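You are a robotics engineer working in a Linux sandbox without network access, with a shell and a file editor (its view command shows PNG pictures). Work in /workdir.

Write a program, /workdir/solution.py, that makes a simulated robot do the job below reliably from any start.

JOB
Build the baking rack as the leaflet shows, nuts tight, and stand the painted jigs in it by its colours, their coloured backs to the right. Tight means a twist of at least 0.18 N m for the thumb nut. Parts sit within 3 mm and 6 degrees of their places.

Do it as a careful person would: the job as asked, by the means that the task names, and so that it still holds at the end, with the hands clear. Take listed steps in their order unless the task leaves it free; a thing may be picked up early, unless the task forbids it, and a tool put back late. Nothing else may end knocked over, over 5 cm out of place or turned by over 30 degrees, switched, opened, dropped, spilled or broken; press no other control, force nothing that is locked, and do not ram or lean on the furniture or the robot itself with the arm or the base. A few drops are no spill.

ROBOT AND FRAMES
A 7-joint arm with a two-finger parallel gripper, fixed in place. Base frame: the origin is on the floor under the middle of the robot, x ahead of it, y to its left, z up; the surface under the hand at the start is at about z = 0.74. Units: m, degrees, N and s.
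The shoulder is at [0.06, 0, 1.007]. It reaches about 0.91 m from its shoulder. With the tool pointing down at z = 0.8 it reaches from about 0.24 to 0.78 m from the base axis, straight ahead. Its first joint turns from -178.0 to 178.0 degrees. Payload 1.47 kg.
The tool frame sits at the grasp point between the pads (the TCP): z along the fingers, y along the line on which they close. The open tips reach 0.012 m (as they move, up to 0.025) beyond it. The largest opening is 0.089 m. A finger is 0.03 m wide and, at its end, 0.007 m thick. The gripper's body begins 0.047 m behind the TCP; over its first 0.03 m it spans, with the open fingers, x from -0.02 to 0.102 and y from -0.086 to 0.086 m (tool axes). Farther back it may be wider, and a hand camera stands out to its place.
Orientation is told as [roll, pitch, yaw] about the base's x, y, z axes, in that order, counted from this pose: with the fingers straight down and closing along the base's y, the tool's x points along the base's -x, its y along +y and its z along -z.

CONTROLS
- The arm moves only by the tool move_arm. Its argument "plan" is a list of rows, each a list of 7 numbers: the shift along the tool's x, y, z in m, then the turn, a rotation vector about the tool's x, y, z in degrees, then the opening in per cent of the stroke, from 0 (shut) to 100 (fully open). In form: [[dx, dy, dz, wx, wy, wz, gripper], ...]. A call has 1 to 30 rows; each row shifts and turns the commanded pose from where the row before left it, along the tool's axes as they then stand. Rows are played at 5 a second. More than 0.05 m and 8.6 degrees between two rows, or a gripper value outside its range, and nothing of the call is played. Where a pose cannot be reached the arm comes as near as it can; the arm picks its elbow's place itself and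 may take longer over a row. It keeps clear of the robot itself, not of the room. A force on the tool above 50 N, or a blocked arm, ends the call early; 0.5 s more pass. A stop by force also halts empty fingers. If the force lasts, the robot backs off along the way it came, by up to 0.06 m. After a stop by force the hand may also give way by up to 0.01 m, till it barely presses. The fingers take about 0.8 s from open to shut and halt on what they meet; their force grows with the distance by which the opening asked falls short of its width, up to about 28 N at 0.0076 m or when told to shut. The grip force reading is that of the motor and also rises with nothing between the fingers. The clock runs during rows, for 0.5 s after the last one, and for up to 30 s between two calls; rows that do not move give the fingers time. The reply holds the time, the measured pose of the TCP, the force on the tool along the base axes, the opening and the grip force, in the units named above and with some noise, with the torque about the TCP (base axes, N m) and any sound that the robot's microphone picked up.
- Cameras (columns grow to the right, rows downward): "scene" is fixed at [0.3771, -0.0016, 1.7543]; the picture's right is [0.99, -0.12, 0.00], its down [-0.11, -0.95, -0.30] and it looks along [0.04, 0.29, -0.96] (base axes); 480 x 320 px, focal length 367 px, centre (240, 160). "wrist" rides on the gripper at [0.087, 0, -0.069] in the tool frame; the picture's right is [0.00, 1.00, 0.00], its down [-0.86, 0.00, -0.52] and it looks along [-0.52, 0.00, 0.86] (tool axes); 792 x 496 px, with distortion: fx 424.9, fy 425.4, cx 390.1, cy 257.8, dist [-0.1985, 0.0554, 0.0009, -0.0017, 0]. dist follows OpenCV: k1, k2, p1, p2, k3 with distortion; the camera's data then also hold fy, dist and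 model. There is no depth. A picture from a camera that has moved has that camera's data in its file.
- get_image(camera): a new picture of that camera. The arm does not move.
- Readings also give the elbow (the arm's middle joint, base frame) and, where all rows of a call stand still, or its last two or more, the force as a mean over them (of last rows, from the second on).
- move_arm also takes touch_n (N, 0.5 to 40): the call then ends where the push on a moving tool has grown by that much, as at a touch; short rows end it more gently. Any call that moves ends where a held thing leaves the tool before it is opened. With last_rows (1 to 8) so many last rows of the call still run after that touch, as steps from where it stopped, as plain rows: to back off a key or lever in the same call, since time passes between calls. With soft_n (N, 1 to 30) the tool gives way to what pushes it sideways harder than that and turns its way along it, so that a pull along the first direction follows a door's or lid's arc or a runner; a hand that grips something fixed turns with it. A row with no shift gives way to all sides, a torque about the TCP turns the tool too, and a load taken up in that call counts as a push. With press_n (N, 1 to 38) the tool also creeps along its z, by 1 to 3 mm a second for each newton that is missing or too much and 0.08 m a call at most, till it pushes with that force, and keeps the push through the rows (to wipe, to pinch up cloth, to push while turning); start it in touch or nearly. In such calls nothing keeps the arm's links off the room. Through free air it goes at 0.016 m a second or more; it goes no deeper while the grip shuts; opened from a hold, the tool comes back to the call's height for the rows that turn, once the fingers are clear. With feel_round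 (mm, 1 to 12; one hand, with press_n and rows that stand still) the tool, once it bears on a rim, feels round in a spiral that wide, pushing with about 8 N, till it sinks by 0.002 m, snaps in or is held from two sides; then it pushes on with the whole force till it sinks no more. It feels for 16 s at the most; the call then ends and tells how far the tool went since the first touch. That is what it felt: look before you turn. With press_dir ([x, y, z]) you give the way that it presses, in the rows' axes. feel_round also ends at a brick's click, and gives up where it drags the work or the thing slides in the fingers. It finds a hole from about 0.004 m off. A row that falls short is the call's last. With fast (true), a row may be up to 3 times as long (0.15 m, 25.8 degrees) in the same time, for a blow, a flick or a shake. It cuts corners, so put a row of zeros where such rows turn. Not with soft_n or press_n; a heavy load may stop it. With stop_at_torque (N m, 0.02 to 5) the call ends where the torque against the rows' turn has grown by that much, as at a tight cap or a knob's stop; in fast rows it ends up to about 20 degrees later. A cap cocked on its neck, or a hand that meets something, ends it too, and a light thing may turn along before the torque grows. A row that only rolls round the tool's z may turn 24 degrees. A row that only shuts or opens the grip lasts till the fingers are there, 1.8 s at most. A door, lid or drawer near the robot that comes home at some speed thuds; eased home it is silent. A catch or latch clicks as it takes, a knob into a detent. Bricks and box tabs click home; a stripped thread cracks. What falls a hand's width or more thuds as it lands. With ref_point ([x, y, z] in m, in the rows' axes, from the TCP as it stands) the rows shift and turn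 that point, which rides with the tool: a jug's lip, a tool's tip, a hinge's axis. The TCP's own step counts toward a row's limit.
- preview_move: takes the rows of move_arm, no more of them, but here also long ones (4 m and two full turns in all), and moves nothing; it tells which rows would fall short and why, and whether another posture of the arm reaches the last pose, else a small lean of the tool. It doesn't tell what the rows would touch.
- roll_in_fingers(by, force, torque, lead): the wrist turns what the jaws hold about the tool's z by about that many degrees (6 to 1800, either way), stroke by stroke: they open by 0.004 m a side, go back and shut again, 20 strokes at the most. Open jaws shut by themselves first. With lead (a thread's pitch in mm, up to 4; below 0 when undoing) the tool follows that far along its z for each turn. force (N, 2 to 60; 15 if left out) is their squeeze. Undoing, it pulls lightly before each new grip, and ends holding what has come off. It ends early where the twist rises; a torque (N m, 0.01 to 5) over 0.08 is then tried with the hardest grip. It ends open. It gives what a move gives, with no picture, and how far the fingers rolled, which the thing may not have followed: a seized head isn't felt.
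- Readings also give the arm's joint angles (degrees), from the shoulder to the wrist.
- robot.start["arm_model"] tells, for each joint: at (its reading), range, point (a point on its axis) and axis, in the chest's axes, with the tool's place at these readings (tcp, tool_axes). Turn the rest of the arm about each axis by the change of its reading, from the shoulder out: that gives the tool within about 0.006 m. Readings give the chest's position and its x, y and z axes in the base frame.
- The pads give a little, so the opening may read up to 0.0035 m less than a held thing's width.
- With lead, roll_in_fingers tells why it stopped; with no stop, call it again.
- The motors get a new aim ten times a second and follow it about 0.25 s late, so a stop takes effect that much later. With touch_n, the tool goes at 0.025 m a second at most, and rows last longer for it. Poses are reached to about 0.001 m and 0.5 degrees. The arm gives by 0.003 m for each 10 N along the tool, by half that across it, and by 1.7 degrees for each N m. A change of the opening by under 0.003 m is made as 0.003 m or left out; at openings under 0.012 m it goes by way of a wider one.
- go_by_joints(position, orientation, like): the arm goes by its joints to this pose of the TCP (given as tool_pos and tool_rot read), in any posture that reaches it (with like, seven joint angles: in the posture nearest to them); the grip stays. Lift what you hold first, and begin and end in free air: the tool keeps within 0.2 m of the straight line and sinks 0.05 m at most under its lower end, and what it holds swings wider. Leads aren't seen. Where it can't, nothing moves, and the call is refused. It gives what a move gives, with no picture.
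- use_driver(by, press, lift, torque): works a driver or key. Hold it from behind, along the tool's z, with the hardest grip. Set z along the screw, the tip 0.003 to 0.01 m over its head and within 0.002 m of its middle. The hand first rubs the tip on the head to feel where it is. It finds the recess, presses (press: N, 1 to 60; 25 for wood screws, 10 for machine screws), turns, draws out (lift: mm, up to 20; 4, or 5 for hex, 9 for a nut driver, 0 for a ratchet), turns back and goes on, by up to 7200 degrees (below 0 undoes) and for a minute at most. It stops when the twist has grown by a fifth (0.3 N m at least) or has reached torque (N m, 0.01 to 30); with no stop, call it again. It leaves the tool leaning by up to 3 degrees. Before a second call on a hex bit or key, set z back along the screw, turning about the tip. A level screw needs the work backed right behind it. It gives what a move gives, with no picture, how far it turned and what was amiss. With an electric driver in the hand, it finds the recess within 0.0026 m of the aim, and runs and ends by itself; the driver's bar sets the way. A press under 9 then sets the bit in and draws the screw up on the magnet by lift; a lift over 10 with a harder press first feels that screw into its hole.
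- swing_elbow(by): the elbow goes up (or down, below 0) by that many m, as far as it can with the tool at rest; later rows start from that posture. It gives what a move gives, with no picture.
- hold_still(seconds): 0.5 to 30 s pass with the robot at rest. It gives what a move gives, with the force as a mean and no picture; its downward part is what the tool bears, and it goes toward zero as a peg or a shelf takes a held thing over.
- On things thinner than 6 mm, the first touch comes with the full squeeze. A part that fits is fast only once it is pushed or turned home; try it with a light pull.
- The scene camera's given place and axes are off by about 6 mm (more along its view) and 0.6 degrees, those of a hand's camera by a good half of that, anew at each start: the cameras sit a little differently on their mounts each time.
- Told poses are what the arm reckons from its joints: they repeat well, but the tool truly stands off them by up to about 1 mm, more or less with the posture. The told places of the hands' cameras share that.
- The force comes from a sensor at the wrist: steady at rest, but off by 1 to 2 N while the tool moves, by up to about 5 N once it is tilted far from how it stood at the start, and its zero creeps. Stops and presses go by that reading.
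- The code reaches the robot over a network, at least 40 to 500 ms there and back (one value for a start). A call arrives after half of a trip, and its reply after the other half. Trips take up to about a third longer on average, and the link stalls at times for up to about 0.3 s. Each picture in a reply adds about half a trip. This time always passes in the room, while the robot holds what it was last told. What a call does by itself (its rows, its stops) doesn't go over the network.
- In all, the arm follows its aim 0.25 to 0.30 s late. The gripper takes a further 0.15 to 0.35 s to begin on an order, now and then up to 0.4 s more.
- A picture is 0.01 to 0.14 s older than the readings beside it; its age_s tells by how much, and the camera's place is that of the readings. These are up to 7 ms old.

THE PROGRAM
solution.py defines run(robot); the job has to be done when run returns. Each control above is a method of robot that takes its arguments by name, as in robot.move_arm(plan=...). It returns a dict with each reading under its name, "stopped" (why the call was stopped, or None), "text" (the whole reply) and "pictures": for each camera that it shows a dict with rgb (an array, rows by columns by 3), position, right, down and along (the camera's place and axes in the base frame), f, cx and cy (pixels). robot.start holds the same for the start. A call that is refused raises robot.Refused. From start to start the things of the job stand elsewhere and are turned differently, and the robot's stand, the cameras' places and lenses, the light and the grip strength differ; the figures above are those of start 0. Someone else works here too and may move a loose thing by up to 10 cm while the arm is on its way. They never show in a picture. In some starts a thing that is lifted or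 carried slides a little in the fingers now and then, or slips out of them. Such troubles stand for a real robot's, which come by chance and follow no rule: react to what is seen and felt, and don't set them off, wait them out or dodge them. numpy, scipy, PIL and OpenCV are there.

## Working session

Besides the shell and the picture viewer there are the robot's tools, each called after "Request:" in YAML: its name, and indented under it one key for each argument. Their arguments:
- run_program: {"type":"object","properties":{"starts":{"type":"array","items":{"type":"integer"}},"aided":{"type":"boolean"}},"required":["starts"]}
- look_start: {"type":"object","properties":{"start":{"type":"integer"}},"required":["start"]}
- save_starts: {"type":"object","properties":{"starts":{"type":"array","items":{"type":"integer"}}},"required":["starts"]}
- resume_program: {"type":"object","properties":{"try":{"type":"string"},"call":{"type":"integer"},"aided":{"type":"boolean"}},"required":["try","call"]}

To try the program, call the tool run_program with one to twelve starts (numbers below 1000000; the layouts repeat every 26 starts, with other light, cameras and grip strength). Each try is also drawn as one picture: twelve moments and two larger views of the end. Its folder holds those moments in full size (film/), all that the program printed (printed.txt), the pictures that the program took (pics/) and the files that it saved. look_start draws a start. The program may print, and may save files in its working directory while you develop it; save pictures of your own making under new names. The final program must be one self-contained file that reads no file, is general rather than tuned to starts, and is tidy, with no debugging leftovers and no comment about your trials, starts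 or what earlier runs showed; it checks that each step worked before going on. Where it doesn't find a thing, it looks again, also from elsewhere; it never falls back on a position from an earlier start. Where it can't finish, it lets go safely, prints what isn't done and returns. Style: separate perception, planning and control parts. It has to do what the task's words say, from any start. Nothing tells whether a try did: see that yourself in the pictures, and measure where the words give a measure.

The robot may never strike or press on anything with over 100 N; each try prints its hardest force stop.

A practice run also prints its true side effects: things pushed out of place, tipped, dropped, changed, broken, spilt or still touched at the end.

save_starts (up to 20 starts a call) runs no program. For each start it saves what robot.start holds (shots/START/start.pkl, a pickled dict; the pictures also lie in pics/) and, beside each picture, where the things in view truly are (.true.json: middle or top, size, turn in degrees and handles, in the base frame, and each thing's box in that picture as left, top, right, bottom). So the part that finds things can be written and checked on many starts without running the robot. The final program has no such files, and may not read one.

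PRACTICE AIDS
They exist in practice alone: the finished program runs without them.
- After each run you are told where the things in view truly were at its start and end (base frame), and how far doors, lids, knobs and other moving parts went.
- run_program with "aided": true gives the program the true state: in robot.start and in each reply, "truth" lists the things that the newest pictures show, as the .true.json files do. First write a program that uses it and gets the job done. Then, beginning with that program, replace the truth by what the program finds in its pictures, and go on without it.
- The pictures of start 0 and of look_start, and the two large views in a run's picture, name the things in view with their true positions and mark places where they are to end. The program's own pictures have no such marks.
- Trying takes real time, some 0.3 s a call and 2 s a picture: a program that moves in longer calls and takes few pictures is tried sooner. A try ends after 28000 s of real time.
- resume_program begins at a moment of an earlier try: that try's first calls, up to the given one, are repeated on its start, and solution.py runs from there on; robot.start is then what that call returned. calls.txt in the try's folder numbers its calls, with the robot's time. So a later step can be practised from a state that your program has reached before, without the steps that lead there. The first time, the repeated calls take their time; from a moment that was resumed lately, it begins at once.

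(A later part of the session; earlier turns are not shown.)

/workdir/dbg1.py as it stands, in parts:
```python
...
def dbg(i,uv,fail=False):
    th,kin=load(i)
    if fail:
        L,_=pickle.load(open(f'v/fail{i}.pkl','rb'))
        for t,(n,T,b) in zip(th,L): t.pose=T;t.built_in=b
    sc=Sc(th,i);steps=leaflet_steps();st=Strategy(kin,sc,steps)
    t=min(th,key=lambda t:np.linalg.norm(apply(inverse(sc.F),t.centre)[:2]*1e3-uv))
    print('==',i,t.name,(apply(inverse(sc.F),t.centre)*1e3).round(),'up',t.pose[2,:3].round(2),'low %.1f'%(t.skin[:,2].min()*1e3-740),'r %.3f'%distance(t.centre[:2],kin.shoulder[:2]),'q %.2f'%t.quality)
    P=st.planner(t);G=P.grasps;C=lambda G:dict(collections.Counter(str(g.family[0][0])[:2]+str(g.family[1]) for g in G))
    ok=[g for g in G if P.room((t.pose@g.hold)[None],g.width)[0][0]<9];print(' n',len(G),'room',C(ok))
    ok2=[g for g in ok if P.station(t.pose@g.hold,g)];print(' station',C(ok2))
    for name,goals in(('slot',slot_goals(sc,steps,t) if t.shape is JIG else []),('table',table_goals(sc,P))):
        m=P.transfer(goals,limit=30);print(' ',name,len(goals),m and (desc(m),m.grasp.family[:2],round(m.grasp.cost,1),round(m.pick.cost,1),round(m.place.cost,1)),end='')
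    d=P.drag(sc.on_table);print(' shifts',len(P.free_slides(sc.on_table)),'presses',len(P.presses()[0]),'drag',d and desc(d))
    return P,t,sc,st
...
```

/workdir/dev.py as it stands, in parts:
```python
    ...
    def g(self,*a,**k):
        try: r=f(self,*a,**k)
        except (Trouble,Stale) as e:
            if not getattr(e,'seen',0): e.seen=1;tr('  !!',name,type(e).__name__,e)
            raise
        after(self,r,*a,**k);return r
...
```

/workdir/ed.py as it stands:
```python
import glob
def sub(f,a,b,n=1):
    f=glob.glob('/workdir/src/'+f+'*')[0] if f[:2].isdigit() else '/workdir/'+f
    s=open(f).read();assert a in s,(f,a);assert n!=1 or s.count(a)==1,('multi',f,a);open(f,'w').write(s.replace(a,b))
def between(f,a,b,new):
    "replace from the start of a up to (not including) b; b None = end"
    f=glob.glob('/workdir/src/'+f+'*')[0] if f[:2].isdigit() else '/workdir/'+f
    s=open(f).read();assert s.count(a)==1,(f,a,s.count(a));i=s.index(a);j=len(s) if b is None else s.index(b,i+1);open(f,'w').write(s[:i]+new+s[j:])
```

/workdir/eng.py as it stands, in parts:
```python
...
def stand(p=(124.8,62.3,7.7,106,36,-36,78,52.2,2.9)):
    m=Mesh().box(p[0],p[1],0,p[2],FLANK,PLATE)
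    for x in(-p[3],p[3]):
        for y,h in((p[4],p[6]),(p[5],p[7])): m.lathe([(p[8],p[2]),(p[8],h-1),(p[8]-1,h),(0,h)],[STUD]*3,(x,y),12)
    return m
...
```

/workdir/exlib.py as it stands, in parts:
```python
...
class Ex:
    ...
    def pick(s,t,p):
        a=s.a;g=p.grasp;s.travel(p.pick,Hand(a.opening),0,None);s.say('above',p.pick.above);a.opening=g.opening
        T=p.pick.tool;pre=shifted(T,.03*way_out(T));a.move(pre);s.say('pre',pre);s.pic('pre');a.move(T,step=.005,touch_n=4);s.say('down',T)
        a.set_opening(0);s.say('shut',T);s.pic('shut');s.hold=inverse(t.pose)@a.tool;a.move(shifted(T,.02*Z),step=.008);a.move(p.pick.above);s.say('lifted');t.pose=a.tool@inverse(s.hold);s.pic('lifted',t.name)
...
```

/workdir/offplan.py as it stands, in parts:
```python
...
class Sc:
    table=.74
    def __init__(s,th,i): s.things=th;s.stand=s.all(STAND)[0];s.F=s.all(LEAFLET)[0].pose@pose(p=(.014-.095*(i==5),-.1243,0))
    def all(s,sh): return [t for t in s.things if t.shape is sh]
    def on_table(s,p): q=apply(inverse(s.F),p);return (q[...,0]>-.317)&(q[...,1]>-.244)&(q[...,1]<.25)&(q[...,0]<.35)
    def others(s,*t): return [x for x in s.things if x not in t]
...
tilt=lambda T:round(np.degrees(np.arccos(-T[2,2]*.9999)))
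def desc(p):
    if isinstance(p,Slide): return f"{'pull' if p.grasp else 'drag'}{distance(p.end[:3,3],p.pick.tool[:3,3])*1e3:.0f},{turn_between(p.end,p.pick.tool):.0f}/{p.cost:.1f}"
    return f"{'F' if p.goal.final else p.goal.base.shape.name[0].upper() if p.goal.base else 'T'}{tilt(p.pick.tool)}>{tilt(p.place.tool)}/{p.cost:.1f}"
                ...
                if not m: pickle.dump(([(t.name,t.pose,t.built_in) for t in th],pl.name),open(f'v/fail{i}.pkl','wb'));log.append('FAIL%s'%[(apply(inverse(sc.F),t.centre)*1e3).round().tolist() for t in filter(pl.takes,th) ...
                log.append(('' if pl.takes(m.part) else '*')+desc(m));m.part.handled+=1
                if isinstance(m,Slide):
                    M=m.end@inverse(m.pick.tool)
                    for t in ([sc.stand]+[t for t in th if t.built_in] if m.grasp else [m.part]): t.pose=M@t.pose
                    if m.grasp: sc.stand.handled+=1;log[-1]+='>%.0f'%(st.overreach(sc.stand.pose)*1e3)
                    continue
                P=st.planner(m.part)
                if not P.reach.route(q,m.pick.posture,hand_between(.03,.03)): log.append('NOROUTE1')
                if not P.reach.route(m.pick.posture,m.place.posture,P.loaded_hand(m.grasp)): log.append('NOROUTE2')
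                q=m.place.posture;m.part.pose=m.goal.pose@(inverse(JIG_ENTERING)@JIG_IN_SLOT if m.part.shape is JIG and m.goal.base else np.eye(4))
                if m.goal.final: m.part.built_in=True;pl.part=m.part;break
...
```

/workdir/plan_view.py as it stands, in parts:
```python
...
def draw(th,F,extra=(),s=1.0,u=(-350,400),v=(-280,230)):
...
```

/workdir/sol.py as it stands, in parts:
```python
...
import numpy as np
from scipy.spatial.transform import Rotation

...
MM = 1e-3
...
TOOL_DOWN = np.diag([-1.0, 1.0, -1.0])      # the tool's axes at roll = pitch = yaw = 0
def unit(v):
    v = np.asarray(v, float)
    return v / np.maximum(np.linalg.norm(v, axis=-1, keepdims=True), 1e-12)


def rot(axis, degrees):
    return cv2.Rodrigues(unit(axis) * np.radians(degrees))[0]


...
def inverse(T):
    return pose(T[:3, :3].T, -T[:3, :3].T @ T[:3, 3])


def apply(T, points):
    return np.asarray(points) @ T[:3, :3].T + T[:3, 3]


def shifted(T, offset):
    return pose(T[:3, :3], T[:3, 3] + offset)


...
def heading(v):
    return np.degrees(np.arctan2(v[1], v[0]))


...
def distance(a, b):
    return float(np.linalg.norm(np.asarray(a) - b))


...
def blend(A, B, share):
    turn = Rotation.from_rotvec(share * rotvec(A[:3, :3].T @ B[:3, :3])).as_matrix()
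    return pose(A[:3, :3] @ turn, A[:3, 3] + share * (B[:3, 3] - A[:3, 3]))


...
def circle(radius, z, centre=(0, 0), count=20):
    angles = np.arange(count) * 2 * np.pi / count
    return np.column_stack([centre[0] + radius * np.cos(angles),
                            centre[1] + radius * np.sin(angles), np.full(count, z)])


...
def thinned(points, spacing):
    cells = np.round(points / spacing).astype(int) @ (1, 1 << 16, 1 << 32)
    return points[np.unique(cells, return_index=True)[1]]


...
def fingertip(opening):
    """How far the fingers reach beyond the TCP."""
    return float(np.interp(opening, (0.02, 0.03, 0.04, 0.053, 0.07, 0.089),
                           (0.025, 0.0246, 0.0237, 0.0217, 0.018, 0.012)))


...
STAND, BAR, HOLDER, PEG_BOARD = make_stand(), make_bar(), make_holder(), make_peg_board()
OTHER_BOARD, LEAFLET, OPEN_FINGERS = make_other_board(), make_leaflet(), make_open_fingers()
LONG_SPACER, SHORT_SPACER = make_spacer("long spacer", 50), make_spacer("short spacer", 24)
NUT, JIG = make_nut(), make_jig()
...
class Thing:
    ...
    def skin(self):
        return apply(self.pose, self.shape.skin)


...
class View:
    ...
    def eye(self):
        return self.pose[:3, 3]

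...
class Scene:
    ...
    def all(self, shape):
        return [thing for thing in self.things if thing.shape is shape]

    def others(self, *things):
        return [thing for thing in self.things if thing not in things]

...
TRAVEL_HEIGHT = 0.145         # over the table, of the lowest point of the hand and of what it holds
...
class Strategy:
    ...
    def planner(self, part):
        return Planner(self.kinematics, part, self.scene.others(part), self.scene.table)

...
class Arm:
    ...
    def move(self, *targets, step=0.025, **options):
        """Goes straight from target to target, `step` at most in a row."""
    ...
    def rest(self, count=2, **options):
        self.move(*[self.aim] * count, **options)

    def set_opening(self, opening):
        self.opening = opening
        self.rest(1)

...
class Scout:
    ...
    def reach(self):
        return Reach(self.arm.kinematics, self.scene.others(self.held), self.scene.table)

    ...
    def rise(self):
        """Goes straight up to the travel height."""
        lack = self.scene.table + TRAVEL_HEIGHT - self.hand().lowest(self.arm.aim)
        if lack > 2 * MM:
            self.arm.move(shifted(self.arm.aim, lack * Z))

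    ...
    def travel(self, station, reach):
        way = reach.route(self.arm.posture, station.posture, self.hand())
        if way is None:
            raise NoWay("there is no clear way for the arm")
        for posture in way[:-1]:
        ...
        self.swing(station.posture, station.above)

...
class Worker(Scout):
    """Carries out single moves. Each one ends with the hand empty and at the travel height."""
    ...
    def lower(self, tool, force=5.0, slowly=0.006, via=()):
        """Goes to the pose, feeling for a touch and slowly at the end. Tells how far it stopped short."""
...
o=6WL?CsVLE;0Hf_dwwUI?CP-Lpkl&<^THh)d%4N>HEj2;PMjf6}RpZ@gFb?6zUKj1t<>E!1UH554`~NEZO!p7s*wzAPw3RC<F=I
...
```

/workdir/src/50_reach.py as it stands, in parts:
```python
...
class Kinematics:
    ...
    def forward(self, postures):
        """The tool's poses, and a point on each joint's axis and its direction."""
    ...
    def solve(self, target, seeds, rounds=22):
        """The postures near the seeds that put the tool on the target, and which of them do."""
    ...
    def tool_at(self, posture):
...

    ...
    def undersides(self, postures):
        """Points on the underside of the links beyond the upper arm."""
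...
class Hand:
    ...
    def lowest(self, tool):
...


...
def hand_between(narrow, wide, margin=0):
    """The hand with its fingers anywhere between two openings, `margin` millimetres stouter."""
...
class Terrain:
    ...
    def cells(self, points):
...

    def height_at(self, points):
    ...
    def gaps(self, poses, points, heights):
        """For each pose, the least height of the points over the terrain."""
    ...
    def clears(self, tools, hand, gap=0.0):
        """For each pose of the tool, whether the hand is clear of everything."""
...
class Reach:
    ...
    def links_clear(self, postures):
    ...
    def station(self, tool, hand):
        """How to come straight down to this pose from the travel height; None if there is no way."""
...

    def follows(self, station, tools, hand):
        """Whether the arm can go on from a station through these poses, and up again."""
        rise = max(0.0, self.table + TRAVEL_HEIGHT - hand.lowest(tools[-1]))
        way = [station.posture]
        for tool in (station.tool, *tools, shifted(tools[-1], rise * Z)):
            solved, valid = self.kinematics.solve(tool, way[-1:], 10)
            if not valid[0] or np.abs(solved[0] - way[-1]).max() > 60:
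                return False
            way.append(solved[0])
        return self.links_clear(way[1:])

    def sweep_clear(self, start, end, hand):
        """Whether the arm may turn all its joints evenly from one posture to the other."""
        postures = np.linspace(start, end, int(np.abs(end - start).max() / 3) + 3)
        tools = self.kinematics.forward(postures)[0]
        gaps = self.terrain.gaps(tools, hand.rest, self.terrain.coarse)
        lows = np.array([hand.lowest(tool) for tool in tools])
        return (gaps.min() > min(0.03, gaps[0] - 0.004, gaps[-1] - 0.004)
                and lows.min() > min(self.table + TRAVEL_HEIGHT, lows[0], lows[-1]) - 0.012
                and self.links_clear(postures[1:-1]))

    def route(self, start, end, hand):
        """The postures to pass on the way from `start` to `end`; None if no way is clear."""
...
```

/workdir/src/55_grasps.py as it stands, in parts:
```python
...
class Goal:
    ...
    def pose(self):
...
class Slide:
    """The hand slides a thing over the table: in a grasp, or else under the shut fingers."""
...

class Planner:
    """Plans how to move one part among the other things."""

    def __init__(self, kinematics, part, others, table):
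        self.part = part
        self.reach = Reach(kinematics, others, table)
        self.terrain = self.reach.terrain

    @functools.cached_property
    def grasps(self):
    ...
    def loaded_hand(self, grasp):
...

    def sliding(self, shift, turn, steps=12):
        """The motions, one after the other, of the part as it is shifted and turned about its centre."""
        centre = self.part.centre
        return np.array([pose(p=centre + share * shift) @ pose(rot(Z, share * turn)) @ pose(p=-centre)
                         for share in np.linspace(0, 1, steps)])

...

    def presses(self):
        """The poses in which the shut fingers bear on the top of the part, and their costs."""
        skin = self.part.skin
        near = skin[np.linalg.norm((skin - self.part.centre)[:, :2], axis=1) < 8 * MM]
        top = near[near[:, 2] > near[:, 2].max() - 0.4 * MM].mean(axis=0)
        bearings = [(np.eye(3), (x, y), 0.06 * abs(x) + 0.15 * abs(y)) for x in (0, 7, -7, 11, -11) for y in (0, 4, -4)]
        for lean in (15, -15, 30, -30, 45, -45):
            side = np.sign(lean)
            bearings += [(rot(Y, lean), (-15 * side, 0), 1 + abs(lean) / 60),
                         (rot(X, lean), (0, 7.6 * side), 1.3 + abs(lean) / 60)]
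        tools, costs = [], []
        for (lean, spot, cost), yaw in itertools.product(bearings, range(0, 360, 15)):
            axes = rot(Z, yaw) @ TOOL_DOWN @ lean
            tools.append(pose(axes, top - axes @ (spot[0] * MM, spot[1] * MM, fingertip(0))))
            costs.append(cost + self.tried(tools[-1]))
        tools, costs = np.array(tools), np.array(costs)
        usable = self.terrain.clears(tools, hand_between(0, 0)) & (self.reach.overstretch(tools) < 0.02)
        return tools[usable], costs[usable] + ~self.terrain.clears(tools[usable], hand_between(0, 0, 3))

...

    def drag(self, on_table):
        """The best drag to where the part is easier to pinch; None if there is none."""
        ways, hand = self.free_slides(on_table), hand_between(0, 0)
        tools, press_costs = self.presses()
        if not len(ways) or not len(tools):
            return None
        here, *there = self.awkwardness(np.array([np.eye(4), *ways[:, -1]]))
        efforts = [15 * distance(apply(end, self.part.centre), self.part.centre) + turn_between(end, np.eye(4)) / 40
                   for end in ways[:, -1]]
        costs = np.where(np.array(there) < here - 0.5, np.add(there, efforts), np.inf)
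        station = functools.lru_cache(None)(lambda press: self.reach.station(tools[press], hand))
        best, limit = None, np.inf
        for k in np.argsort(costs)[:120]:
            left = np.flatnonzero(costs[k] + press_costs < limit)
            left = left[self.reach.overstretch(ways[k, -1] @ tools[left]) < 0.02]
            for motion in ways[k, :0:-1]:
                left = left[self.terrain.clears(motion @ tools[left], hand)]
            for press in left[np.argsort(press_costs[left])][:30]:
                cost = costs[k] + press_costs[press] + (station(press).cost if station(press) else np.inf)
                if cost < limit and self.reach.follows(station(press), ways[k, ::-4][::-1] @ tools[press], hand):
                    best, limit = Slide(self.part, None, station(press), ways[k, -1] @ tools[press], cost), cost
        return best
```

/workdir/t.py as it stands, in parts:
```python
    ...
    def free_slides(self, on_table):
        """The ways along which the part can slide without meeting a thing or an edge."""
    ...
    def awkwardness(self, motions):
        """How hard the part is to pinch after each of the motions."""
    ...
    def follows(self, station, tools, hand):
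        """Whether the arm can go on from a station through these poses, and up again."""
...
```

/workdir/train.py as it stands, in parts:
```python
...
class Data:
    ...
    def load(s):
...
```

```bash
cd /workdir; cat > dbg2.py <<'E'
from dbg1 import *
import plan_view
ims=[]
for a in sys.argv[1:]:
    i,u,v=map(int,a.split(',')[:3]);P,t,sc,st=dbg(i,np.array([u,v]),a.endswith('f'))
    W=P.free_slides(sc.on_table);A=P.awkwardness(np.array([np.eye(4),*W[:,-1]]));s=1.4;U=(u-140,u+140);V=(v-140,v+140)
    im=plan_view.draw(sc.things,sc.F,[],s,U,V);print(A[0].round(1),np.sort(A[1:])[:5].round(1))
    for w,c in zip(W,A[1:]):
        p=apply(inverse(sc.F),apply(w[-1],t.centre))*1e3;cv2.circle(im,(int((p[0]-U[0])*s),int((V[1]-p[1])*s)),2,(0,255,0) if c<A[0]-.5 else (0,0,255),-1)
    cv2.putText(im,str(i),(5,20),0,.7,(255,255,255),2);ims.append(im)
cv2.imwrite('v/a.png',np.hstack(ims))
E
python dbg2.py 0,-176,73,f 5,-308,-9,f 12,-158,-12  22,-194,32 | grep -v -E "^ (n|station| slot)"
```

```text
== 0 pink jig [-176.   73.    6.] up [-0.03  1.    0.01] low 0.0 r 0.591 q 1.00
10.0 [10. 10. 10. 10. 10.]
== 5 green jig [-308.   -9.    6.] up [0.01 1.   0.01] low 0.0 r 0.483 q 1.00
10.0 [10. 10. 10. 10. 10.]
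== 12 blue jig [-158.  -12.    6.] up [-0.01  1.   -0.01] low 0.0 r 0.555 q 1.00
10.0 [10. 10. 10. 10. 10.]
== 22 blue jig [-194.   32.    6.] up [-0.02 -1.    0.04] low 0.0 r 0.533 q 1.00
10.0 [10. 10. 10. 10. 10.]
```

View /workdir/v/a.png

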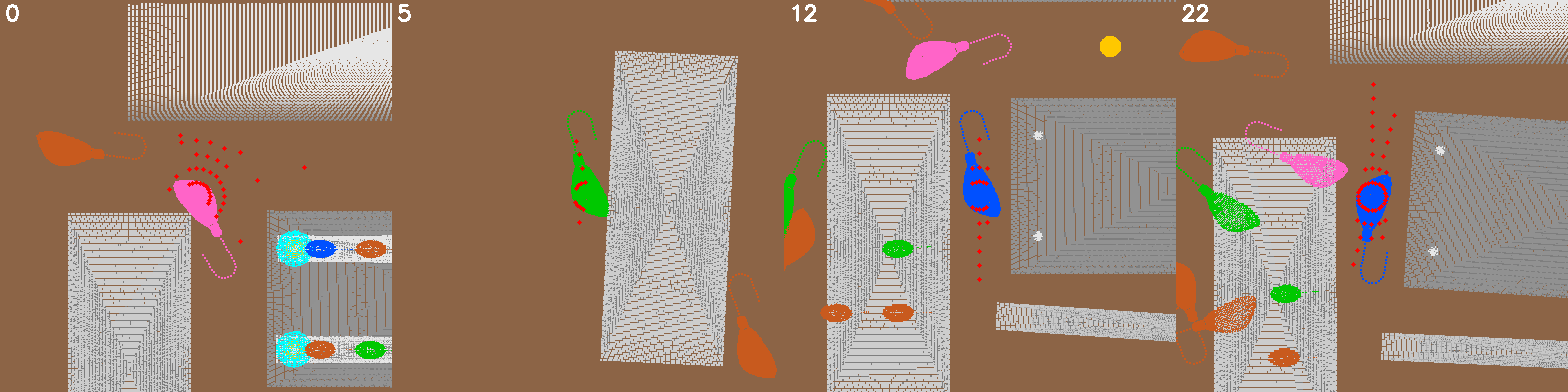

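```bash
cd /workdir; cat build.py | head -30; cat > exp5.py <<'E'
import pickle,traceback
def run(robot):
    try: main(robot)
    except Exception: print(traceback.format_exc()[-400:])
def main(robot):
    w=Worker(robot);sc=w.scene;arm=w.arm;A=pickle.load(open('/workdir/fit2.pkl','rb'))[100]
    SH={'stand':STAND,'bar':BAR,'holder':HOLDER,'board':PEG_BOARD,'board2':OTHER_BOARD,'leaflet':LEAFLET,'short':SHORT_SPACER,'long':LONG_SPACER,'nut':NUT}
    sc.things=[Thing(SH.get(k,JIG),T.copy(),'' if k in SH else k) for k,T,s in A];sc.table=.74;sc.stand=sc.all(STAND)[0]
    jig=[t for t in sc.things if t.name=='blue jig' and t.pose[2,2]<.3][0]
    F=4 if int(os.getcwd().rstrip('/').split('start')[-1] if 'start' in os.getcwd() else 0)==0 else 8
    F=4 if abs(robot.start['pictures']['scene']['position'][0]-.3771)<2e-4 else 8
    def truth():
        T=robot.get_image(camera='wrist')['truth'];return min((u for u in T if 'blue' in u['name']),key=lambda u:distance(u['centre'],jig.pose[:3,3]))
    side=sc.stand.pose[:3,1];home=None
    tests=[('flat',np.eye(3),(0,0),0,-40,0),('flat',np.eye(3),(0,0),0,0,60),('Y30 across',rot(Y,30),(-15,0),90,1,0),('Y30 along',rot(Y,30),(-15,0),0,2,0),('Y30 turn',rot(Y,30),(-15,0),0,0,-50),
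      ('X30 across',rot(X,30),(0,7.6),0,3,0),('X30 turn',rot(X,30),(0,7.6),0,0,50),('Y45 both',rot(Y,45),(-15,0),45,1,-40),('Y-30 across push',rot(Y,30),(-15,0),90,-1,0)]
    for name,lean,spot,rel,mode,turn in tests:
        P=Planner(arm.kinematics,jig,sc.others(jig),.74);skin=jig.skin
        near=skin[np.linalg.norm((skin-jig.centre)[:,:2],axis=1)<8*MM];top=near[near[:,2]>near[:,2].max()-.4*MM].mean(0);opts=[]
        for flip in (0,180):
            ax=rot(Z,heading(jig.pose[:3,2])+rel+flip)@TOOL_DOWN@lean;tool=pose(ax,top-ax@(spot[0]*MM,spot[1]*MM,fingertip(0)));s=P.reach.station(tool,hand_between(0,0))
            back=unit(-ax[:,2]*(1,1,0)+1e-9)
            sh={-40:-.04*side,0:0*Z,1:.03*back,2:.03*back,3:.03*back,-1:-.03*back}[mode];way=P.sliding(sh,turn)
            if s and P.terrain.clears(way@tool,hand_between(0,0)).all() and P.reach.follows(s,way[3::4]@tool,hand_between(0,0)): opts.append((s.cost,flip,s,way,sh))
        if not opts: print(name,'no');continue
        _,_,s,way,sh=min(opts,key=lambda o:o[:2])
        w.travel(s,w.reach());u0=truth();arm.set_opening(0);w.lower(shifted(s.tool,.012*Z),slowly=0);arm.rest(3);b=arm.force[2]
        short=w.lower(shifted(s.tool,-4*MM*Z),2,.012);down=(-arm.tool[2,:3]).tolist()
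        arm.rest(4,press_n=max(1,F+b),press_dir=down);z0=arm.tool[2,3]-s.tool[2,3];f0=arm.force.copy();t0=arm.aim
        arm.move(*(m@t0 for m in way[1:]),step=.004,press_n=max(1,F+b),press_dir=down);z1=arm.tool[2,3]-s.tool[2,3];f1=arm.force.copy();st=arm.stopped
        arm.move(shifted(arm.aim,.06*Z));u1=truth();w.rise()
        dy=(u1['yaw']-u0['yaw']+180)%360-180;c0,c1=np.array(u0['centre']),np.array(u1['centre']);old=jig.centre
        jig.pose=pose(p=c1*(1,1,0))@pose(rot(Z,dy))@pose(p=-c0*(1,1,0))@jig.pose
        print(name,'F',F,'b%.1f z%.1f>%.1f'%(b,z0*1e3,z1*1e3),f1.round(1),'asked',(sh[:2]*1e3).round(),turn,'got',((jig.centre-old)[:2]*1e3).round(),dy,u1['tilt'],st or '')
import os
E
python build.py exp5.py
```

```text
import glob,pickle,base64,numpy as np,sys,os,textwrap
ORDER=['c0','d1','c1','d2','c2','d3','c3','d4','c4','u3','e3','u2','e2','u1','e1','u0','s0','o']
def weights(path):
    P=pickle.load(open(path,'rb'));b=b''
    for k in ORDER:
        w=P[k];s=(np.abs(w).max(0)/127).clip(1e-4).astype('<f2');q=np.clip(np.round(w/s.astype('f4')),-127,127).astype('i1');b+=q.tobytes()+s.tobytes()+P[k+'b'].astype('<f2').tobytes()
    t=base64.b85encode(b).decode()
    return '# '+'='*86+'\n# The weights of the pixel labeller: per layer, 8-bit steps, then 16-bit scales and biases\n# '+'='*86+'\n\nLABELLER_WEIGHTS = """\n'+'\n'.join(t[i:i+100] for i in range(0,len(t),100))+'\n"""\n'
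def source():
    net=open('/workdir/NET').read().strip()
    return '\n\n\n'.join(open(f).read().strip('\n') for f in sorted(glob.glob('/workdir/src/*.py')))+'\n\n\n'+weights('/workdir/'+net)
if __name__=='__main__':
    s=source();open('/workdir/sol.py','w').write(s)
    if len(sys.argv)>1: open('/workdir/solution.py','w').write(s+('' if sys.argv[1]=='final' else ''.join('\n'+open('/workdir/'+f).read() for f in sys.argv[1:])))
```

Request:
run_program:
  starts: [0,26]
  aided: true

```text
start 0: the program ran to its end; ended at 24 s after 12 calls; force stops 0; side effects: none; picture: runs/019_start0/film.png
truly, at the start (base frame, m): baking stand middle [0.522, 0.269, 0.779], turned -45.0 degrees; slotted bar middle [0.381, 0.115, 0.754], turned -54.0 degrees; short spacer middle [0.53, 0.399, 0.752], turned -160.0 degrees; short spacer middle [0.648, -0.059, 0.752], turned -6.0 degrees; slotted bar middle [0.429, 0.21, 0.754], turned -40.0 degrees; long spacer middle [0.729, 0.097, 0.765], turned -166.0 degrees; long spacer middle [0.695, 0.184, 0.777], turned -134.0 degrees; blue bait fish jig middle [0.372, 0.415, 0.784], turned -45.0 degrees; bronze bait fish jig middle [0.226, 0.31, 0.745], turned 32.0 degrees; pink bait fish jig middle [0.44, 0.424, 0.745], turned 166.0 degrees; bronze bait fish jig middle [0.308, 0.413, 0.784], turned -45.0 degrees; blue bait fish jig middle [0.276, 0.224, 0.745], turned 2.0 degrees; bronze bait fish jig middle [0.482, 0.463, 0.745], turned 38.0 degrees; green bait fish jig middle [0.339, 0.382, 0.784], turned -45.0 degrees; pink bait fish jig middle [0.149, 0.305, 0.745], turned -65.0 degrees; green bait fish jig middle [0.34, 0.446, 0.784], turned -45.0 degrees
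truly, at the end (base frame, m): baking stand middle [0.522, 0.269, 0.779], turned -45.0 degrees; slotted bar middle [0.381, 0.115, 0.754], turned -54.0 degrees; short spacer middle [0.53, 0.399, 0.752], turned -160.0 degrees; short spacer middle [0.648, -0.059, 0.752], turned -6.0 degrees; slotted bar middle [0.429, 0.21, 0.754], turned -40.0 degrees; long spacer middle [0.729, 0.097, 0.765], turned -166.0 degrees; long spacer middle [0.695, 0.184, 0.777], turned -134.0 degrees; blue bait fish jig middle [0.372, 0.415, 0.785], turned -45.0 degrees; bronze bait fish jig middle [0.226, 0.31, 0.745], turned 32.0 degrees; pink bait fish jig middle [0.44, 0.424, 0.745], turned 166.0 degrees; bronze bait fish jig middle [0.308, 0.413, 0.785], turned -45.0 degrees; blue bait fish jig middle [0.261, 0.223, 0.745], turned 40.0 degrees; bronze bait fish jig middle [0.482, 0.463, 0.745], turned 38.0 degrees; green bait fish jig middle [0.339, 0.382, 0.785], turned -45.0 degrees; green bait fish jig middle [0.34, 0.446, 0.785], turned -45.0 degrees; bronze bait fish jig middle [0.306, 0.35, 0.785], turned -45.0 degrees
flat no
flat F 4 b-0.2 z-0.4>-0.2 [ 0.  -0.2  2.9] asked [0. 0.] 60 got [0. 2.] 38.0 90 
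 line 3615, in run
    try: main(robot)
         ~~~~^^^^^^^
  File "solution.py", line 3639, in main
    w.travel(s,w.reach());u0=truth();arm.set_opening(0);w.lower(shifted(s.tool,.012*Z),slowly=0);arm.rest(3);b=arm.force[2]
    ~~~~~~~~^^^^^^^^^^^^^
  File "solution.py", line 2199, in travel
    raise NoWay("there is no clear way for the arm")
<run_path>.NoWay: there is no clear way for the arm

start 26: the program ran to its end; ended at 111 s after 60 calls; force stops 0; side effects: none; picture: runs/019_start26/film.png
truly, at the start (base frame, m): baking stand middle [0.522, 0.269, 0.779], turned -45.0 degrees; slotted bar middle [0.381, 0.115, 0.754], turned -54.0 degrees; short spacer middle [0.53, 0.399, 0.752], turned -160.0 degrees; short spacer middle [0.648, -0.059, 0.752], turned -6.0 degrees; slotted bar middle [0.429, 0.21, 0.754], turned -40.0 degrees; long spacer middle [0.729, 0.097, 0.765], turned -166.0 degrees; long spacer middle [0.695, 0.184, 0.777], turned -134.0 degrees; blue bait fish jig middle [0.372, 0.415, 0.784], turned -45.0 degrees; bronze bait fish jig middle [0.226, 0.31, 0.745], turned 32.0 degrees; pink bait fish jig middle [0.44, 0.424, 0.745], turned 166.0 degrees; bronze bait fish jig middle [0.308, 0.413, 0.784], turned -45.0 degrees; blue bait fish jig middle [0.276, 0.224, 0.745], turned 2.0 degrees; bronze bait fish jig middle [0.482, 0.463, 0.745], turned 38.0 degrees; green bait fish jig middle [0.339, 0.382, 0.784], turned -45.0 degrees; pink bait fish jig middle [0.149, 0.305, 0.745], turned -65.0 degrees; green bait fish jig middle [0.34, 0.446, 0.784], turned -45.0 degrees
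truly, at the end (base frame, m): baking stand middle [0.522, 0.269, 0.779], turned -45.0 degrees; slotted bar middle [0.38, 0.112, 0.754], turned -55.0 degrees; short spacer middle [0.53, 0.399, 0.752], turned -160.0 degrees; short spacer middle [0.648, -0.059, 0.752], turned -6.0 degrees; slotted bar middle [0.429, 0.21, 0.754], turned -40.0 degrees; long spacer middle [0.729, 0.097, 0.765], turned -166.0 degrees; long spacer middle [0.695, 0.184, 0.777], turned -134.0 degrees; blue bait fish jig middle [0.372, 0.415, 0.785], turned -45.0 degrees; bronze bait fish jig middle [0.223, 0.313, 0.745], turned 32.0 degrees; pink bait fish jig middle [0.44, 0.424, 0.745], turned 166.0 degrees; bronze bait fish jig middle [0.308, 0.413, 0.785], turned -45.0 degrees; blue bait fish jig middle [0.26, 0.259, 0.747], turned 30.0 degrees; bronze bait fish jig middle [0.482, 0.463, 0.745], turned 38.0 degrees; green bait fish jig middle [0.339, 0.382, 0.785], turned -45.0 degrees; pink bait fish jig middle [0.149, 0.305, 0.745], turned -65.0 degrees; green bait fish jig middle [0.34, 0.446, 0.785], turned -45.0 degrees
flat no
flat F 8 b0.3 z-0.6>-0.5 [1.4 0.3 7.6] asked [0. 0.] 60 got [4. 4.] 28.0 90 
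Y30 across no
Y30 along F 8 b0.0 z-1.0>-1.5 [ 1.3 -2.3  8. ] asked [-15.  26.] 0 got [-13.  28.] -1.0 96 
Y30 turn F 8 b-0.1 z-1.4>-1.6 [-2.3 -0.8  8.5] asked [0. 0.] -50 got [3. 3.] -11.0 90 
X30 across no
X30 turn F 8 b0.0 z-2.3>-3.2 [ 0.5 -2.1  8.4] asked [0. 0.] 50 got [3. 0.] 14.0 95 
Y45 both F 8 b-0.1 z-1.3>-11.5 [-2.2  3.   9.2] asked [29. -7.] -40 got [0. 1.] -2.0 95 
Y-30 across push no
```

```bash
cd /workdir; cat > t.py <<'E'
from ed import *
between('55','    def sliding(self, shift','    def presses(self)','')
between('55','    def drag(self, on_table):',None,'''    def drag(self, on_table):
        """The next straight drag on the best way to where the part is easier to pinch, or None."""
        tools, press_costs = self.presses()
        if not len(tools):
            return None
        slides, hand = SlideMap(self.part, self.terrain, on_table), hand_between(0, 0)
        ends = slides.ends(1500)
        here, *there = self.awkwardness(np.array([np.eye(4), *map(slides.motion, ends)]))
        costs = np.where(np.array(there) < here - 0.5, there + slides.efforts[ends], np.inf)
        station = functools.lru_cache(None)(lambda press: self.reach.station(tools[press], hand))
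        best, limit, legs = None, np.inf, []
        for k in np.argsort(costs)[:400]:
            leg = slides.first_leg(ends[k]) if costs[k] < limit else 0 * Z
            if any(distance(leg, other) < 0.012 for other in legs) or not leg.any():
                continue
            legs.append(leg)
            left, shares = np.arange(len(tools)), np.zeros(len(tools))
            for share in np.linspace(0, 1, int(np.linalg.norm(leg) / 0.006) + 2)[1:]:
                left = left[self.terrain.clears(pose(p=share * leg) @ tools[left], hand)]
                shares[left] = share
            totals = costs[k] + press_costs + 4 * (1 - shares)
            totals[(shares < 1) & (shares * np.linalg.norm(leg) < 0.02)] = np.inf
            for press in np.argsort(totals)[:40]:
                if totals[press] >= limit:
                    break
                end = shifted(tools[press], shares[press] * leg)
                if station(press) and totals[press] + station(press).cost < limit and self.reach.follows(
                        station(press), end, hand):
                    limit = totals[press] + station(press).cost
                    best = Slide(self.part, None, station(press), end, limit)
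        return best
''')
sub('55','''class Planner:
''','''class SlideMap:
    """The ways along which a part can be dragged. It turns only where something swings its tail round."""

    CELL, HALF, TURNS = 0.005, 38, np.arange(-105, 106, 15)

    def __init__(self, part, terrain, on_table):
        self.centre, ground = part.centre, terrain.height_at(part.centre)
        steps = np.arange(-self.HALF, self.HALF + 1) * self.CELL
        self.shifts = np.dstack([*np.meshgrid(steps, steps), np.zeros((len(steps),) * 2)])
        skin = part.skin[np.argsort(part.skin[:, 2])]
        skin = skin[np.unique(np.round(skin[:, :2] / (3 * MM)), axis=0, return_index=True)[1]]
        spots = self.centre + self.shifts
        self.hits = hits = np.array([
            (terrain.height_at(spots[:, :, None] + (skin - self.centre) @ rot(Z, turn).T)
             > np.maximum(skin[:, 2], ground) + MM).sum(axis=2) for turn in self.TURNS])
        nodes = np.arange(hits.size).reshape(hits.shape)
        self.start = nodes[len(self.TURNS) // 2, self.HALF, self.HALF]
        step_up = terrain.height_at(spots) - ground
        passable = ((hits <= hits.flat[self.start] + 1) & (step_up < 3 * MM) & (step_up > -0.015)
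                    & (on_table(spots) | (np.linalg.norm(self.shifts, axis=2) < 0.02) & ~on_table(self.centre)))
        froms, links = nodes[1:-1, 1:-1, 1:-1].ravel(), []
        for down, right, swing in itertools.product((-1, 0, 1), repeat=3):
            ahead = froms + down * len(steps) + right
            tos = ahead + swing * len(steps) ** 2
            usable = passable.flat[tos] & ((swing == 0) | (hits.flat[ahead] > hits.flat[tos] + 1)
                                           & (hits.flat[ahead] > hits.flat[froms]) & (part.shape is JIG))
            efforts = np.hypot(down, right) * self.CELL * (15 + 3 * hits.flat[tos]) + 0.4 * abs(swing) + 1e-6
            links.append((efforts[usable], froms[usable], tos[usable]))
        efforts, froms, tos = map(np.concatenate, zip(*links))
        self.efforts, self.before = dijkstra(csr_matrix((efforts, (froms, tos)), (hits.size,) * 2),
                                             indices=self.start, return_predecessors=True)

    def ends(self, count):
        """Some of the nodes at which the part lies free, the nearest first."""
        _, rows, columns = np.indices(self.hits.shape)
        efforts = np.where((self.hits == 0) & (rows % 2 == 0) & (columns % 2 == 0),
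                           self.efforts.reshape(self.hits.shape), np.inf).ravel()
        nodes = np.argsort(efforts)[:count]
        return nodes[np.isfinite(efforts[nodes])]

    def shift(self, node):
        return self.shifts[np.unravel_index(node, self.hits.shape)[1:]]

    def motion(self, node):
        turn = self.TURNS[node // self.hits[0].size]
        return pose(rot(Z, turn), self.centre + self.shift(node)) @ pose(p=-self.centre)

    def first_leg(self, node):
        """The longest straight shift that keeps close to the way to this node."""
        way = [node]
        while way[-1] != self.start:
            way.append(self.before[way[-1]])
        way = self.shift(np.array(way))
        return next(end for k, end in enumerate(way)
                    if np.linalg.norm(np.cross(way[k:], unit(end)), axis=1).max() < 6 * MM)


class Planner:
''')
sub('00','from scipy.spatial','from scipy.sparse import csr_matrix\nfrom scipy.sparse.csgraph import dijkstra\nfrom scipy.spatial')
between('50','    def follows(self','    def sweep_clear','''    def follows(self, station, end, hand):
        """Whether the arm can go on from a station to this pose, and up again."""
        rise = max(0.0, self.table + TRAVEL_HEIGHT - hand.lowest(end))
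        way = [station.posture]
        for tool in (station.tool, blend(station.tool, end, 0.5), end, shifted(end, rise * Z)):
            solved, valid = self.kinematics.solve(tool, way[-1:], 10)
            if not valid[0] or np.abs(solved[0] - way[-1]).max() > 60:
                return False
            way.append(solved[0])
        return self.links_clear(way[1:])

''')
sub('dbg1.py',"len(P.free_slides(sc.on_table)),'presses'","'presses'")
sub('dbg1.py',"d and desc(d))","d and (desc(d),(sc.F[:3,:3].T@(d.end-d.pick.tool)[:3,3]*1e3).round()[:2],tilt(d.end)))")
sub('offplan.py',"return (q[...,0]>-.317)&","return (q[...,0]>-.317-.095*s.five)&")
sub('offplan.py',"s.things=th;","s.things=th;s.five=i==5;")
sub('offplan.py',"m.part.handled+=1","m.part.handled+=.25 if isinstance(m,Slide) and not m.grasp else 1")
sub('offplan.py','''                    M=m.end@inverse(m.pick.tool)
''','''                    M=m.end@inverse(m.pick.tool)
                    if not m.grasp: M=swung(st,m.part,M[:3,3])
''')
sub('offplan.py',"if __name__",'''def swung(st,part,shift):
    "crude physics of a drag: the tail gives way"
    ter=st.planner(part).terrain;sk=thinned(part.skin,2*MM);c=part.centre;g=ter.height_at(c);a=0
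    M=lambda s,a:pose(rot(Z,a),c+s*shift)@pose(p=-c)
    for s in np.linspace(0,1,int(np.linalg.norm(shift)/.002)+2):
        a=min((a,a+4,a-4),key=lambda b:(ter.height_at(apply(M(s,b),sk))>np.maximum(sk[:,2],g)+MM).sum()+1.5*(b!=a))
    return M(1,a)
if __name__''')
E
python t.py; python build.py; time python dbg1.py 0,-176,73,f 5,-308,-9,f 10,-272,108,f 12,-158,-12 15,-279,-98,f 19,-309,173,f 20,-276,205,f 22,-194,32 23,-264,107,f 24,-228,84,f 24,-289,97,f | grep -v -E "^ (n|station)" | sed -e 's/.*shifts//' -e 's/up .* r / r /' | paste - -
```

```text
== 0 pink jig [-176.   73.    6.]  r 0.591 q 1.00	 presses 94 drag ('drag22,0/6.1', array([21.,  7.]), 1)
== 5 green jig [-308.   -9.    6.]  r 0.483 q 1.00	 presses 156 drag ('drag42,0/3.3', array([-42.,   2.]), 1)
== 10 bronze jig [-272.  108.    6.]  r 0.731 q 1.00	 presses 79 drag ('drag55,0/5.7', array([-35., -42.]), 15)
== 12 blue jig [-158.  -12.    6.]  r 0.555 q 1.00	 presses 181 drag ('drag64,0/7.1', array([  0., -64.]), 1)
== 15 bronze jig [-279.  -98.    9.]  r 0.461 q 1.00	 presses 26 drag ('drag28,0/2.0', array([-28.,  -0.]), 1)
== 19 pink jig [-309.  173.    6.]  r 0.809 q 1.00	 presses 26 drag ('drag135,0/6.6', array([  -7., -134.]), 30)
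== 20 bronze jig [-276.  205.    6.]  r 0.829 q 1.00	 presses 7 drag ('drag70,0/7.5', array([-28., -64.]), 45)
== 22 blue jig [-194.   32.    6.]  r 0.533 q 1.00	 presses 231 drag ('drag65,0/5.8', array([-4., 65.]), 1)
== 23 pink jig [-264.  107.    6.]  r 0.735 q 1.00	 presses 74 drag ('drag70,0/5.5', array([-50., -49.]), 15)
== 24 pink jig [-228.   84.    6.]  r 0.764 q 1.00	 presses 35 drag ('drag61,0/8.2', array([ 60., -11.]), 30)
== 24 bronze jig [-289.   97.    6.]  r 0.790 q 1.00	 presses 27 drag ('drag58,0/6.0', array([-14., -57.]), 30)
real	1m11.675s
user	1m4.234s
sys	0m1.385s
```

```bash
cd /workdir; cat runs/018_*/joints.txt | grep ^NO | awk '{print}' | sort | uniq -c | sort -rn | head -14 | cut -c1-150; cat runs/018_*/joints.txt | cut -c1-2 | sort | uniq -c; cat > t.py <<'E'
import re,glob,numpy as np
from offplan import *
_,kin=load(0)
OK=[];NO=[]
for f in glob.glob('runs/018_*/joints.txt'):
    for l in open(f):
        a=[np.array(eval(x)) for x in re.findall(r'\[[^\]]*\]',l)];(OK if l[:2]=='OK' else NO).append(a)
d=np.array([np.abs(a[2]-a[1]).max() for a in OK]);print('dev from like',np.percentile(d,[50,90,99,100]))
for a in OK:
    if np.abs(a[2]-a[1]).max()>40: print('far',a[1],a[2])
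print('steps ok',np.percentile([np.abs(a[0]-a[1]).max() for a in OK],[50,90,99,100]))
for a in NO[:0]: print(a)
Q=np.array([a[2] for a in OK]);print(Q.min(0),Q.max(0))
E
python t.py | head -20
```

```text
      1 NO [94.0, -11.0, 0.0, 142.0, 116.0, -30.0, -87.0] [84.0, 6.0, 0.0, 116.0, 90.0, 9.0, -63.0] (it found no way there; nothing mov
      1 NO [94.0, -11.0, 0.0, 142.0, 116.0, -30.0, -87.0] [74.0, 22.0, 0.0, 91.0, 64.0, 49.0, -39.0] (it found no way there; nothing mov
      1 NO [94.0, -11.0, 0.0, 142.0, 116.0, -30.0, -87.0] [54.0, 55.0, 0.0, 40.0, 11.0, 129.0, 9.0] (it found no way there; nothing mov
      1 NO [9.0, 2.0, 2.0, 130.0, -121.0, -48.0, 70.0] [50.0, 31.0, 0.0, 73.0, 1.0, 122.0, 8.0] (it found no way there; nothing mov
      1 NO [9.0, 2.0, 2.0, 130.0, -121.0, -48.0, 70.0] [30.0, 16.0, 1.0, 102.0, -60.0, 37.0, 39.0] (it found no way there; nothing mov
      1 NO [9.0, 2.0, 2.0, 130.0, -121.0, -48.0, 70.0] [19.0, 9.0, 2.0, 116.0, -91.0, -5.0, 55.0] (it found no way there; nothing mov
      1 NO [78.0, 12.0, 6.0, 138.0, 118.0, -72.0, -31.0] [62.0, 13.0, 3.0, 114.0, 60.0, 16.0, -18.0] (it found no way there; nothing mov
      1 NO [78.0, 12.0, 6.0, 138.0, 118.0, -72.0, -31.0] [46.0, 15.0, 0.0, 91.0, 3.0, 104.0, -4.0] (it found no way there; nothing mov
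      1 NO [73.0, -2.0, 3.0, 106.0, -6.0, 88.0, -28.0] [-22.0, -20.0, 30.0, 158.0, -51.0, -52.0, 43.0] (it found no way there; nothing mov
      1 NO [69.0, 12.0, 6.0, 126.0, 88.0, -28.0, -24.0] [62.0, 13.0, 3.0, 114.0, 60.0, 16.0, -18.0] (it found no way there; nothing mov
      1 NO [63.0, -12.0, 1.0, 148.0, 47.0, 16.0, -1.0] [87.0, -17.0, 0.0, 162.0, 70.0, -40.0, -45.0] (it found no way there; nothing mov
      1 NO [61.0, -6.0, 1.0, 141.0, 49.0, 18.0, -3.0] [91.0, -17.0, 0.0, 161.0, 72.0, -40.0, -46.0] (it found no way there; nothing mov
      1 NO [59.0, -16.0, 2.0, 149.0, 16.0, 9.0, -62.0] [86.0, -18.0, 0.0, 163.0, 67.0, -38.0, -44.0] (it found no way there; nothing mov
      1 NO [58.0, 6.0, 4.0, 130.0, 56.0, 1.0, 5.0] [88.0, 26.0, 0.0, 120.0, 96.0, -61.0, -49.0] (it found no way there; nothing mov
     45 NO
   1728 OK
dev from like [ 2.  6. 12. 44.]
far [-35.  -0.  30. 131.  27.  37. -52.] [  9.  -0. -14. 131.  26.  37. -51.]
steps ok [ 72.   124.3  218.46 278.  ]
[ -54.  -43.  -55.   26. -121.  -78. -167.] [156.  63.  33. 170. 150. 144. 158.]
```

```bash
cd /workdir; cat > t.py <<'E'
import re,glob,numpy as np
from offplan import *
_,kin=load(0)
OK=[];NO=[];ok1=[]
for f in glob.glob('runs/018_*/joints.txt'):
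    for l in open(f):
        a=[np.array(eval(x)) for x in re.findall(r'\[[^\]]*\]',l)];(OK if l[:2]=='OK' else NO).append(a)
from collections import Counter
def low(a,b):
    T=kin.forward(np.linspace(a,b,30))[0][:,:3,3];d=T-T[0];u=unit(T[-1]-T[0])
    return round((min(T[0,2],T[-1,2])-T[:,2].min())*1e3),round(np.linalg.norm(np.cross(d,u),axis=1).max()*1e3)
seen=set()
for a,b in NO:
    k=tuple((a/12).round()),tuple((b/12).round())
    if k in seen: continue
    seen.add(k);print(a[[1,3,4,5,6]].astype(int),b[[1,3,4,5,6]].astype(int),low(a,b))
print('ok with j6<0',sorted({tuple(a[2][[3,4,5,6]].astype(int).tolist()) for a in OK if a[2][5]<0},key=lambda q:q[2])[:45])
E
python t.py
```

```text
[42 64  8 82 43] [ -7 155 -95 -36  49] (0, 142)
[ 18 109 -42  23  45] [ -7 155 -95 -36  49] (0, 17)
[   2  152 -105  -64   30] [-14 145  24  22 133] (0, 99)
[-39 160  30  44 156] [ -1 169 -44 -67   3] (1, 75)
[-22 162 -63 -61  35] [ -4 109  17  86  51] (22, 115)
[-22 162 -63 -61  35] [-13 135 -23  12  43] (0, 43)
[  6 111  23  85  42] [-15 160 -74 -42  34] (37, 91)
[ -5 136 -26  22  38] [-15 160 -74 -42  34] (0, 47)
[-11 142 116 -30 -87] [ 55  40  11 129   9] (1, 319)
[-11 142 116 -30 -87] [ 22  91  64  49 -39] (0, 16)
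[-11 142 116 -30 -87] [  6 116  90   9 -63] (0, 8)
[   2  130 -121  -48   70] [ 31  73   1 122   8] (0, 259)
[   2  130 -121  -48   70] [ 16 102 -60  37  39] (0, 41)
[   2  130 -121  -48   70] [  9 116 -91  -5  55] (0, 15)
[-13 117  12  86  46] [-22 160 -65 -63  36] (16, 92)
[-22 161 -65 -61  36] [  50   53   26  144 -134] (124, 176)
[-22 161 -65 -61  36] [ 14 107 -19  41 -49] (0, 65)
[-22 161 -65 -61  36] [ -4 134 -42 -10  -6] (0, 16)
[ -4 133 -47 -10  -1] [ 14 107 -19  41 -49] (0, 31)
[-14 140  21  63  56] [ 26 120  96 -61 -49] (0, 59)
[  6 130  56   1   5] [ 26 120  96 -61 -49] (3, 6)
[-13 136 -36  57 -81] [-18 163  67 -38 -44] (23, 65)
[-16 149  16   9 -62] [-18 163  67 -38 -44] (0, 31)
[ 18 103   8  54 130] [-12 163  13 -17  -9] (7, 39)
[  3 133  10  18  60] [-12 163  13 -17  -9] (0, 10)
[ 12 138 118 -72 -31] [ 15  91   3 104  -4] (28, 176)
[ 12 138 118 -72 -31] [ 13 114  60  16 -18] (25, 61)
[ 12 126  88 -28 -24] [ 13 114  60  16 -18] (0, 13)
[  1 128 -36  56 -70] [-22 166 -59 -34  30] (0, 47)
[-10 147 -46  11 -21] [-22 166 -59 -34  30] (0, 12)
[ -7 134  25  72  43] [-17 162  70 -40 -45] (6, 92)
[-12 148  47  16  -1] [-17 162  70 -40 -45] (0, 14)
[  0 103   7  91  26] [-40 158  61 -84 -59] (0, 220)
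[-20 130  36   4 -18] [-40 158  61 -84 -59] (0, 41)
[-34 159  62 -78 -55] [ 32 162  28 -59  19] (0, 40)
[ -1 160  46 -68 -18] [ 32 162  28 -59  19] (0, 12)
[ 14 161  38 -65  -1] [ 32 162  28 -59  19] (0, 4)
[ 21 162  34 -63   7] [ 32 162  28 -59  19] (0, 1)
[ -8 167  49 -70 -22] [ -4 130  20  64  46] (12, 108)
[ -8 167  49 -70 -22] [ -6 149  35  -3  12] (0, 15)
[  5 120  25  76  41] [-17 161  72 -40 -46] (4, 102)
[ -6 141  49  18  -3] [-17 161  72 -40 -46] (0, 17)
[  1 126  31  66  56] [-17 162  70 -39 -45] (2, 86)
[ -8 144  49  14   7] [-17 162  70 -39 -45] (0, 18)
[ -2 106  -6  88 -28] [-20 158 -51 -52  43] (10, 116)
ok with j6<0 [(159, 62, -78, -55), (137, 118, -72, -31), (138, 118, -72, -31), (165, -34, -71, -14), (165, -35, -71, -13), (165, -34, -71, -13), (165, -34, -70, -13), (167, 49, -70, -22), (160, 46, -68, -18), (148, 120, -68, -17), (169, -44, -67, 3), (157, -34, -66, -12), (166, -52, -66, 6), (158, -35, -65, -12), (161, 38, -65, -1), (157, -34, -65, -12), (157, -34, -65, -11), (165, -26, -65, 5), (156, -40, -64, -10), (152, -105, -64, 30), (162, -106, -63, 12), (162, 34, -63, 7), (161, -65, -62, 36), (162, -63, -62, 28), (120, 96, -61, -50), (162, -63, -61, 35), (161, -65, -61, 36), (145, -19, -60, -3), (146, -18, -60, -2), (145, -18, -60, -3), (146, -18, -60, -3), (154, 93, -57, -34), (146, 93, -55, -41), (159, -50, -52, 42), (130, -121, -48, 70), (161, -54, -46, 13), (162, -54, -46, 13), (161, -54, -46, 14), (166, -53, -46, 12), (162, 44, -45, -21), (142, -112, -45, 52), (161, 47, -45, -22), (159, 46, -45, -23), (164, -62, -44, 20), (168, 10, -44, -9)]
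```

```bash
cd /workdir; cat > t.py <<'E'
from ed import *
sub('offplan.py','''                if not P.reach.route(q,m.pick.posture,hand_between(.03,.03)): log.append('NOROUTE1')
                if not P.reach.route(m.pick.posture,m.place.posture,P.loaded_hand(m.grasp)): log.append('NOROUTE2')
''','''                for k,(a,b,h) in enumerate(((q,m.pick.posture,hand_between(.03,.03)),(m.pick.posture,m.place.posture,P.loaded_hand(m.grasp)))):
                    if not P.reach.route(a,b,h): log.append('NOROUTE%d'%(k+1));pickle.dump((P.reach,a,b,h),open(f'v/route{i}_{k}.pkl','wb'))
''')
E
python t.py; for i in 16 21 7; do python offplan.py $i | cut -c1-30; done; cat > t2.py <<'E'
from offplan import *
import glob
for f in sorted(glob.glob('v/route*.pkl')):
    R,a,b,h=pickle.load(open(f,'rb'));print(f,a.round(),b.round())
    for q in (a,b):
        T=R.kinematics.tool_at(q);p=R.kinematics.undersides(q[None]);g=p[:,2]-R.terrain.coarse[R.terrain.cells(p)]
        print('  gap %.3f low %.3f links %.3f'%(R.terrain.gaps(T[None],h.rest,R.terrain.coarse)[0],h.lowest(T)-.74,g.min()),(p[g.argmin()]-R.kinematics.shoulder).round(2))
    Q=np.linspace(a,b,12);Ts=R.kinematics.forward(Q)[0];print('  ',R.terrain.gaps(Ts,h.rest,R.terrain.coarse).round(3),np.array([h.lowest(T)-.74 for T in Ts]).round(3),[int(R.links_clear([q])) for q in Q])
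E
python t2.py
```

```text
16 83s l:*drag14,0/10.6 *T2>5/
21 57s l:*drag106,0/12.3 F1>1/
7 73s l:*drag40,0/10.8 *H15>74
v/route16_0.pkl [-15.  24.  60. 168.  -8. -70. -26.] [ 50.   1.   0. 117.   0.  62. -85.]
  gap 0.156 low 0.167 links 0.065 [0.08 0.06 0.13]
  gap 0.215 low 0.193 links 0.166 [0.05 0.07 0.23]
   [0.156 0.122 0.096 0.074 0.063 0.063 0.071 0.087 0.111 0.141 0.176 0.215] [0.167 0.141 0.109 0.085 0.071 0.066 0.069 0.082 0.101 0.127 0.158 0.193] [1, 1, 1, 1, 1, 1, 1, 1, 1, 1, 1, 1]
v/route16_1.pkl [53. 45.  0. 59.  7. 89. 30.] [-15.  24.  60. 168.  -8. -70. -26.]
  gap 0.145 low 0.145 links 0.334 [0.37 0.46 0.1 ]
  gap 0.114 low 0.145 links 0.065 [0.08 0.06 0.13]
   [0.145 0.092 0.052 0.03  0.008 0.    0.002 0.012 0.029 0.053 0.082 0.114] [0.145 0.109 0.078 0.054 0.038 0.031 0.033 0.043 0.06  0.084 0.112 0.145] [1, 1, 1, 1, 1, 1, 1, 1, 1, 1, 1, 1]
v/route7_0.pkl [  83.   63. -117.  122.   53.   96.  133.] [ 47.  36.   0.  74.  -5.  84. -20.]
  gap 0.283 low 0.230 links 0.360 [0.08 0.24 0.09]
  gap 0.163 low 0.146 links 0.336 [0.36 0.43 0.1 ]
   [0.283 0.236 0.187 0.141 0.103 0.077 0.034 0.052 0.044 0.085 0.094 0.163] [0.23  0.184 0.143 0.106 0.076 0.056 0.042 0.036 0.043 0.064 0.099 0.146] [1, 1, 1, 1, 1, 1, 1, 1, 1, 1, 1, 1]
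```

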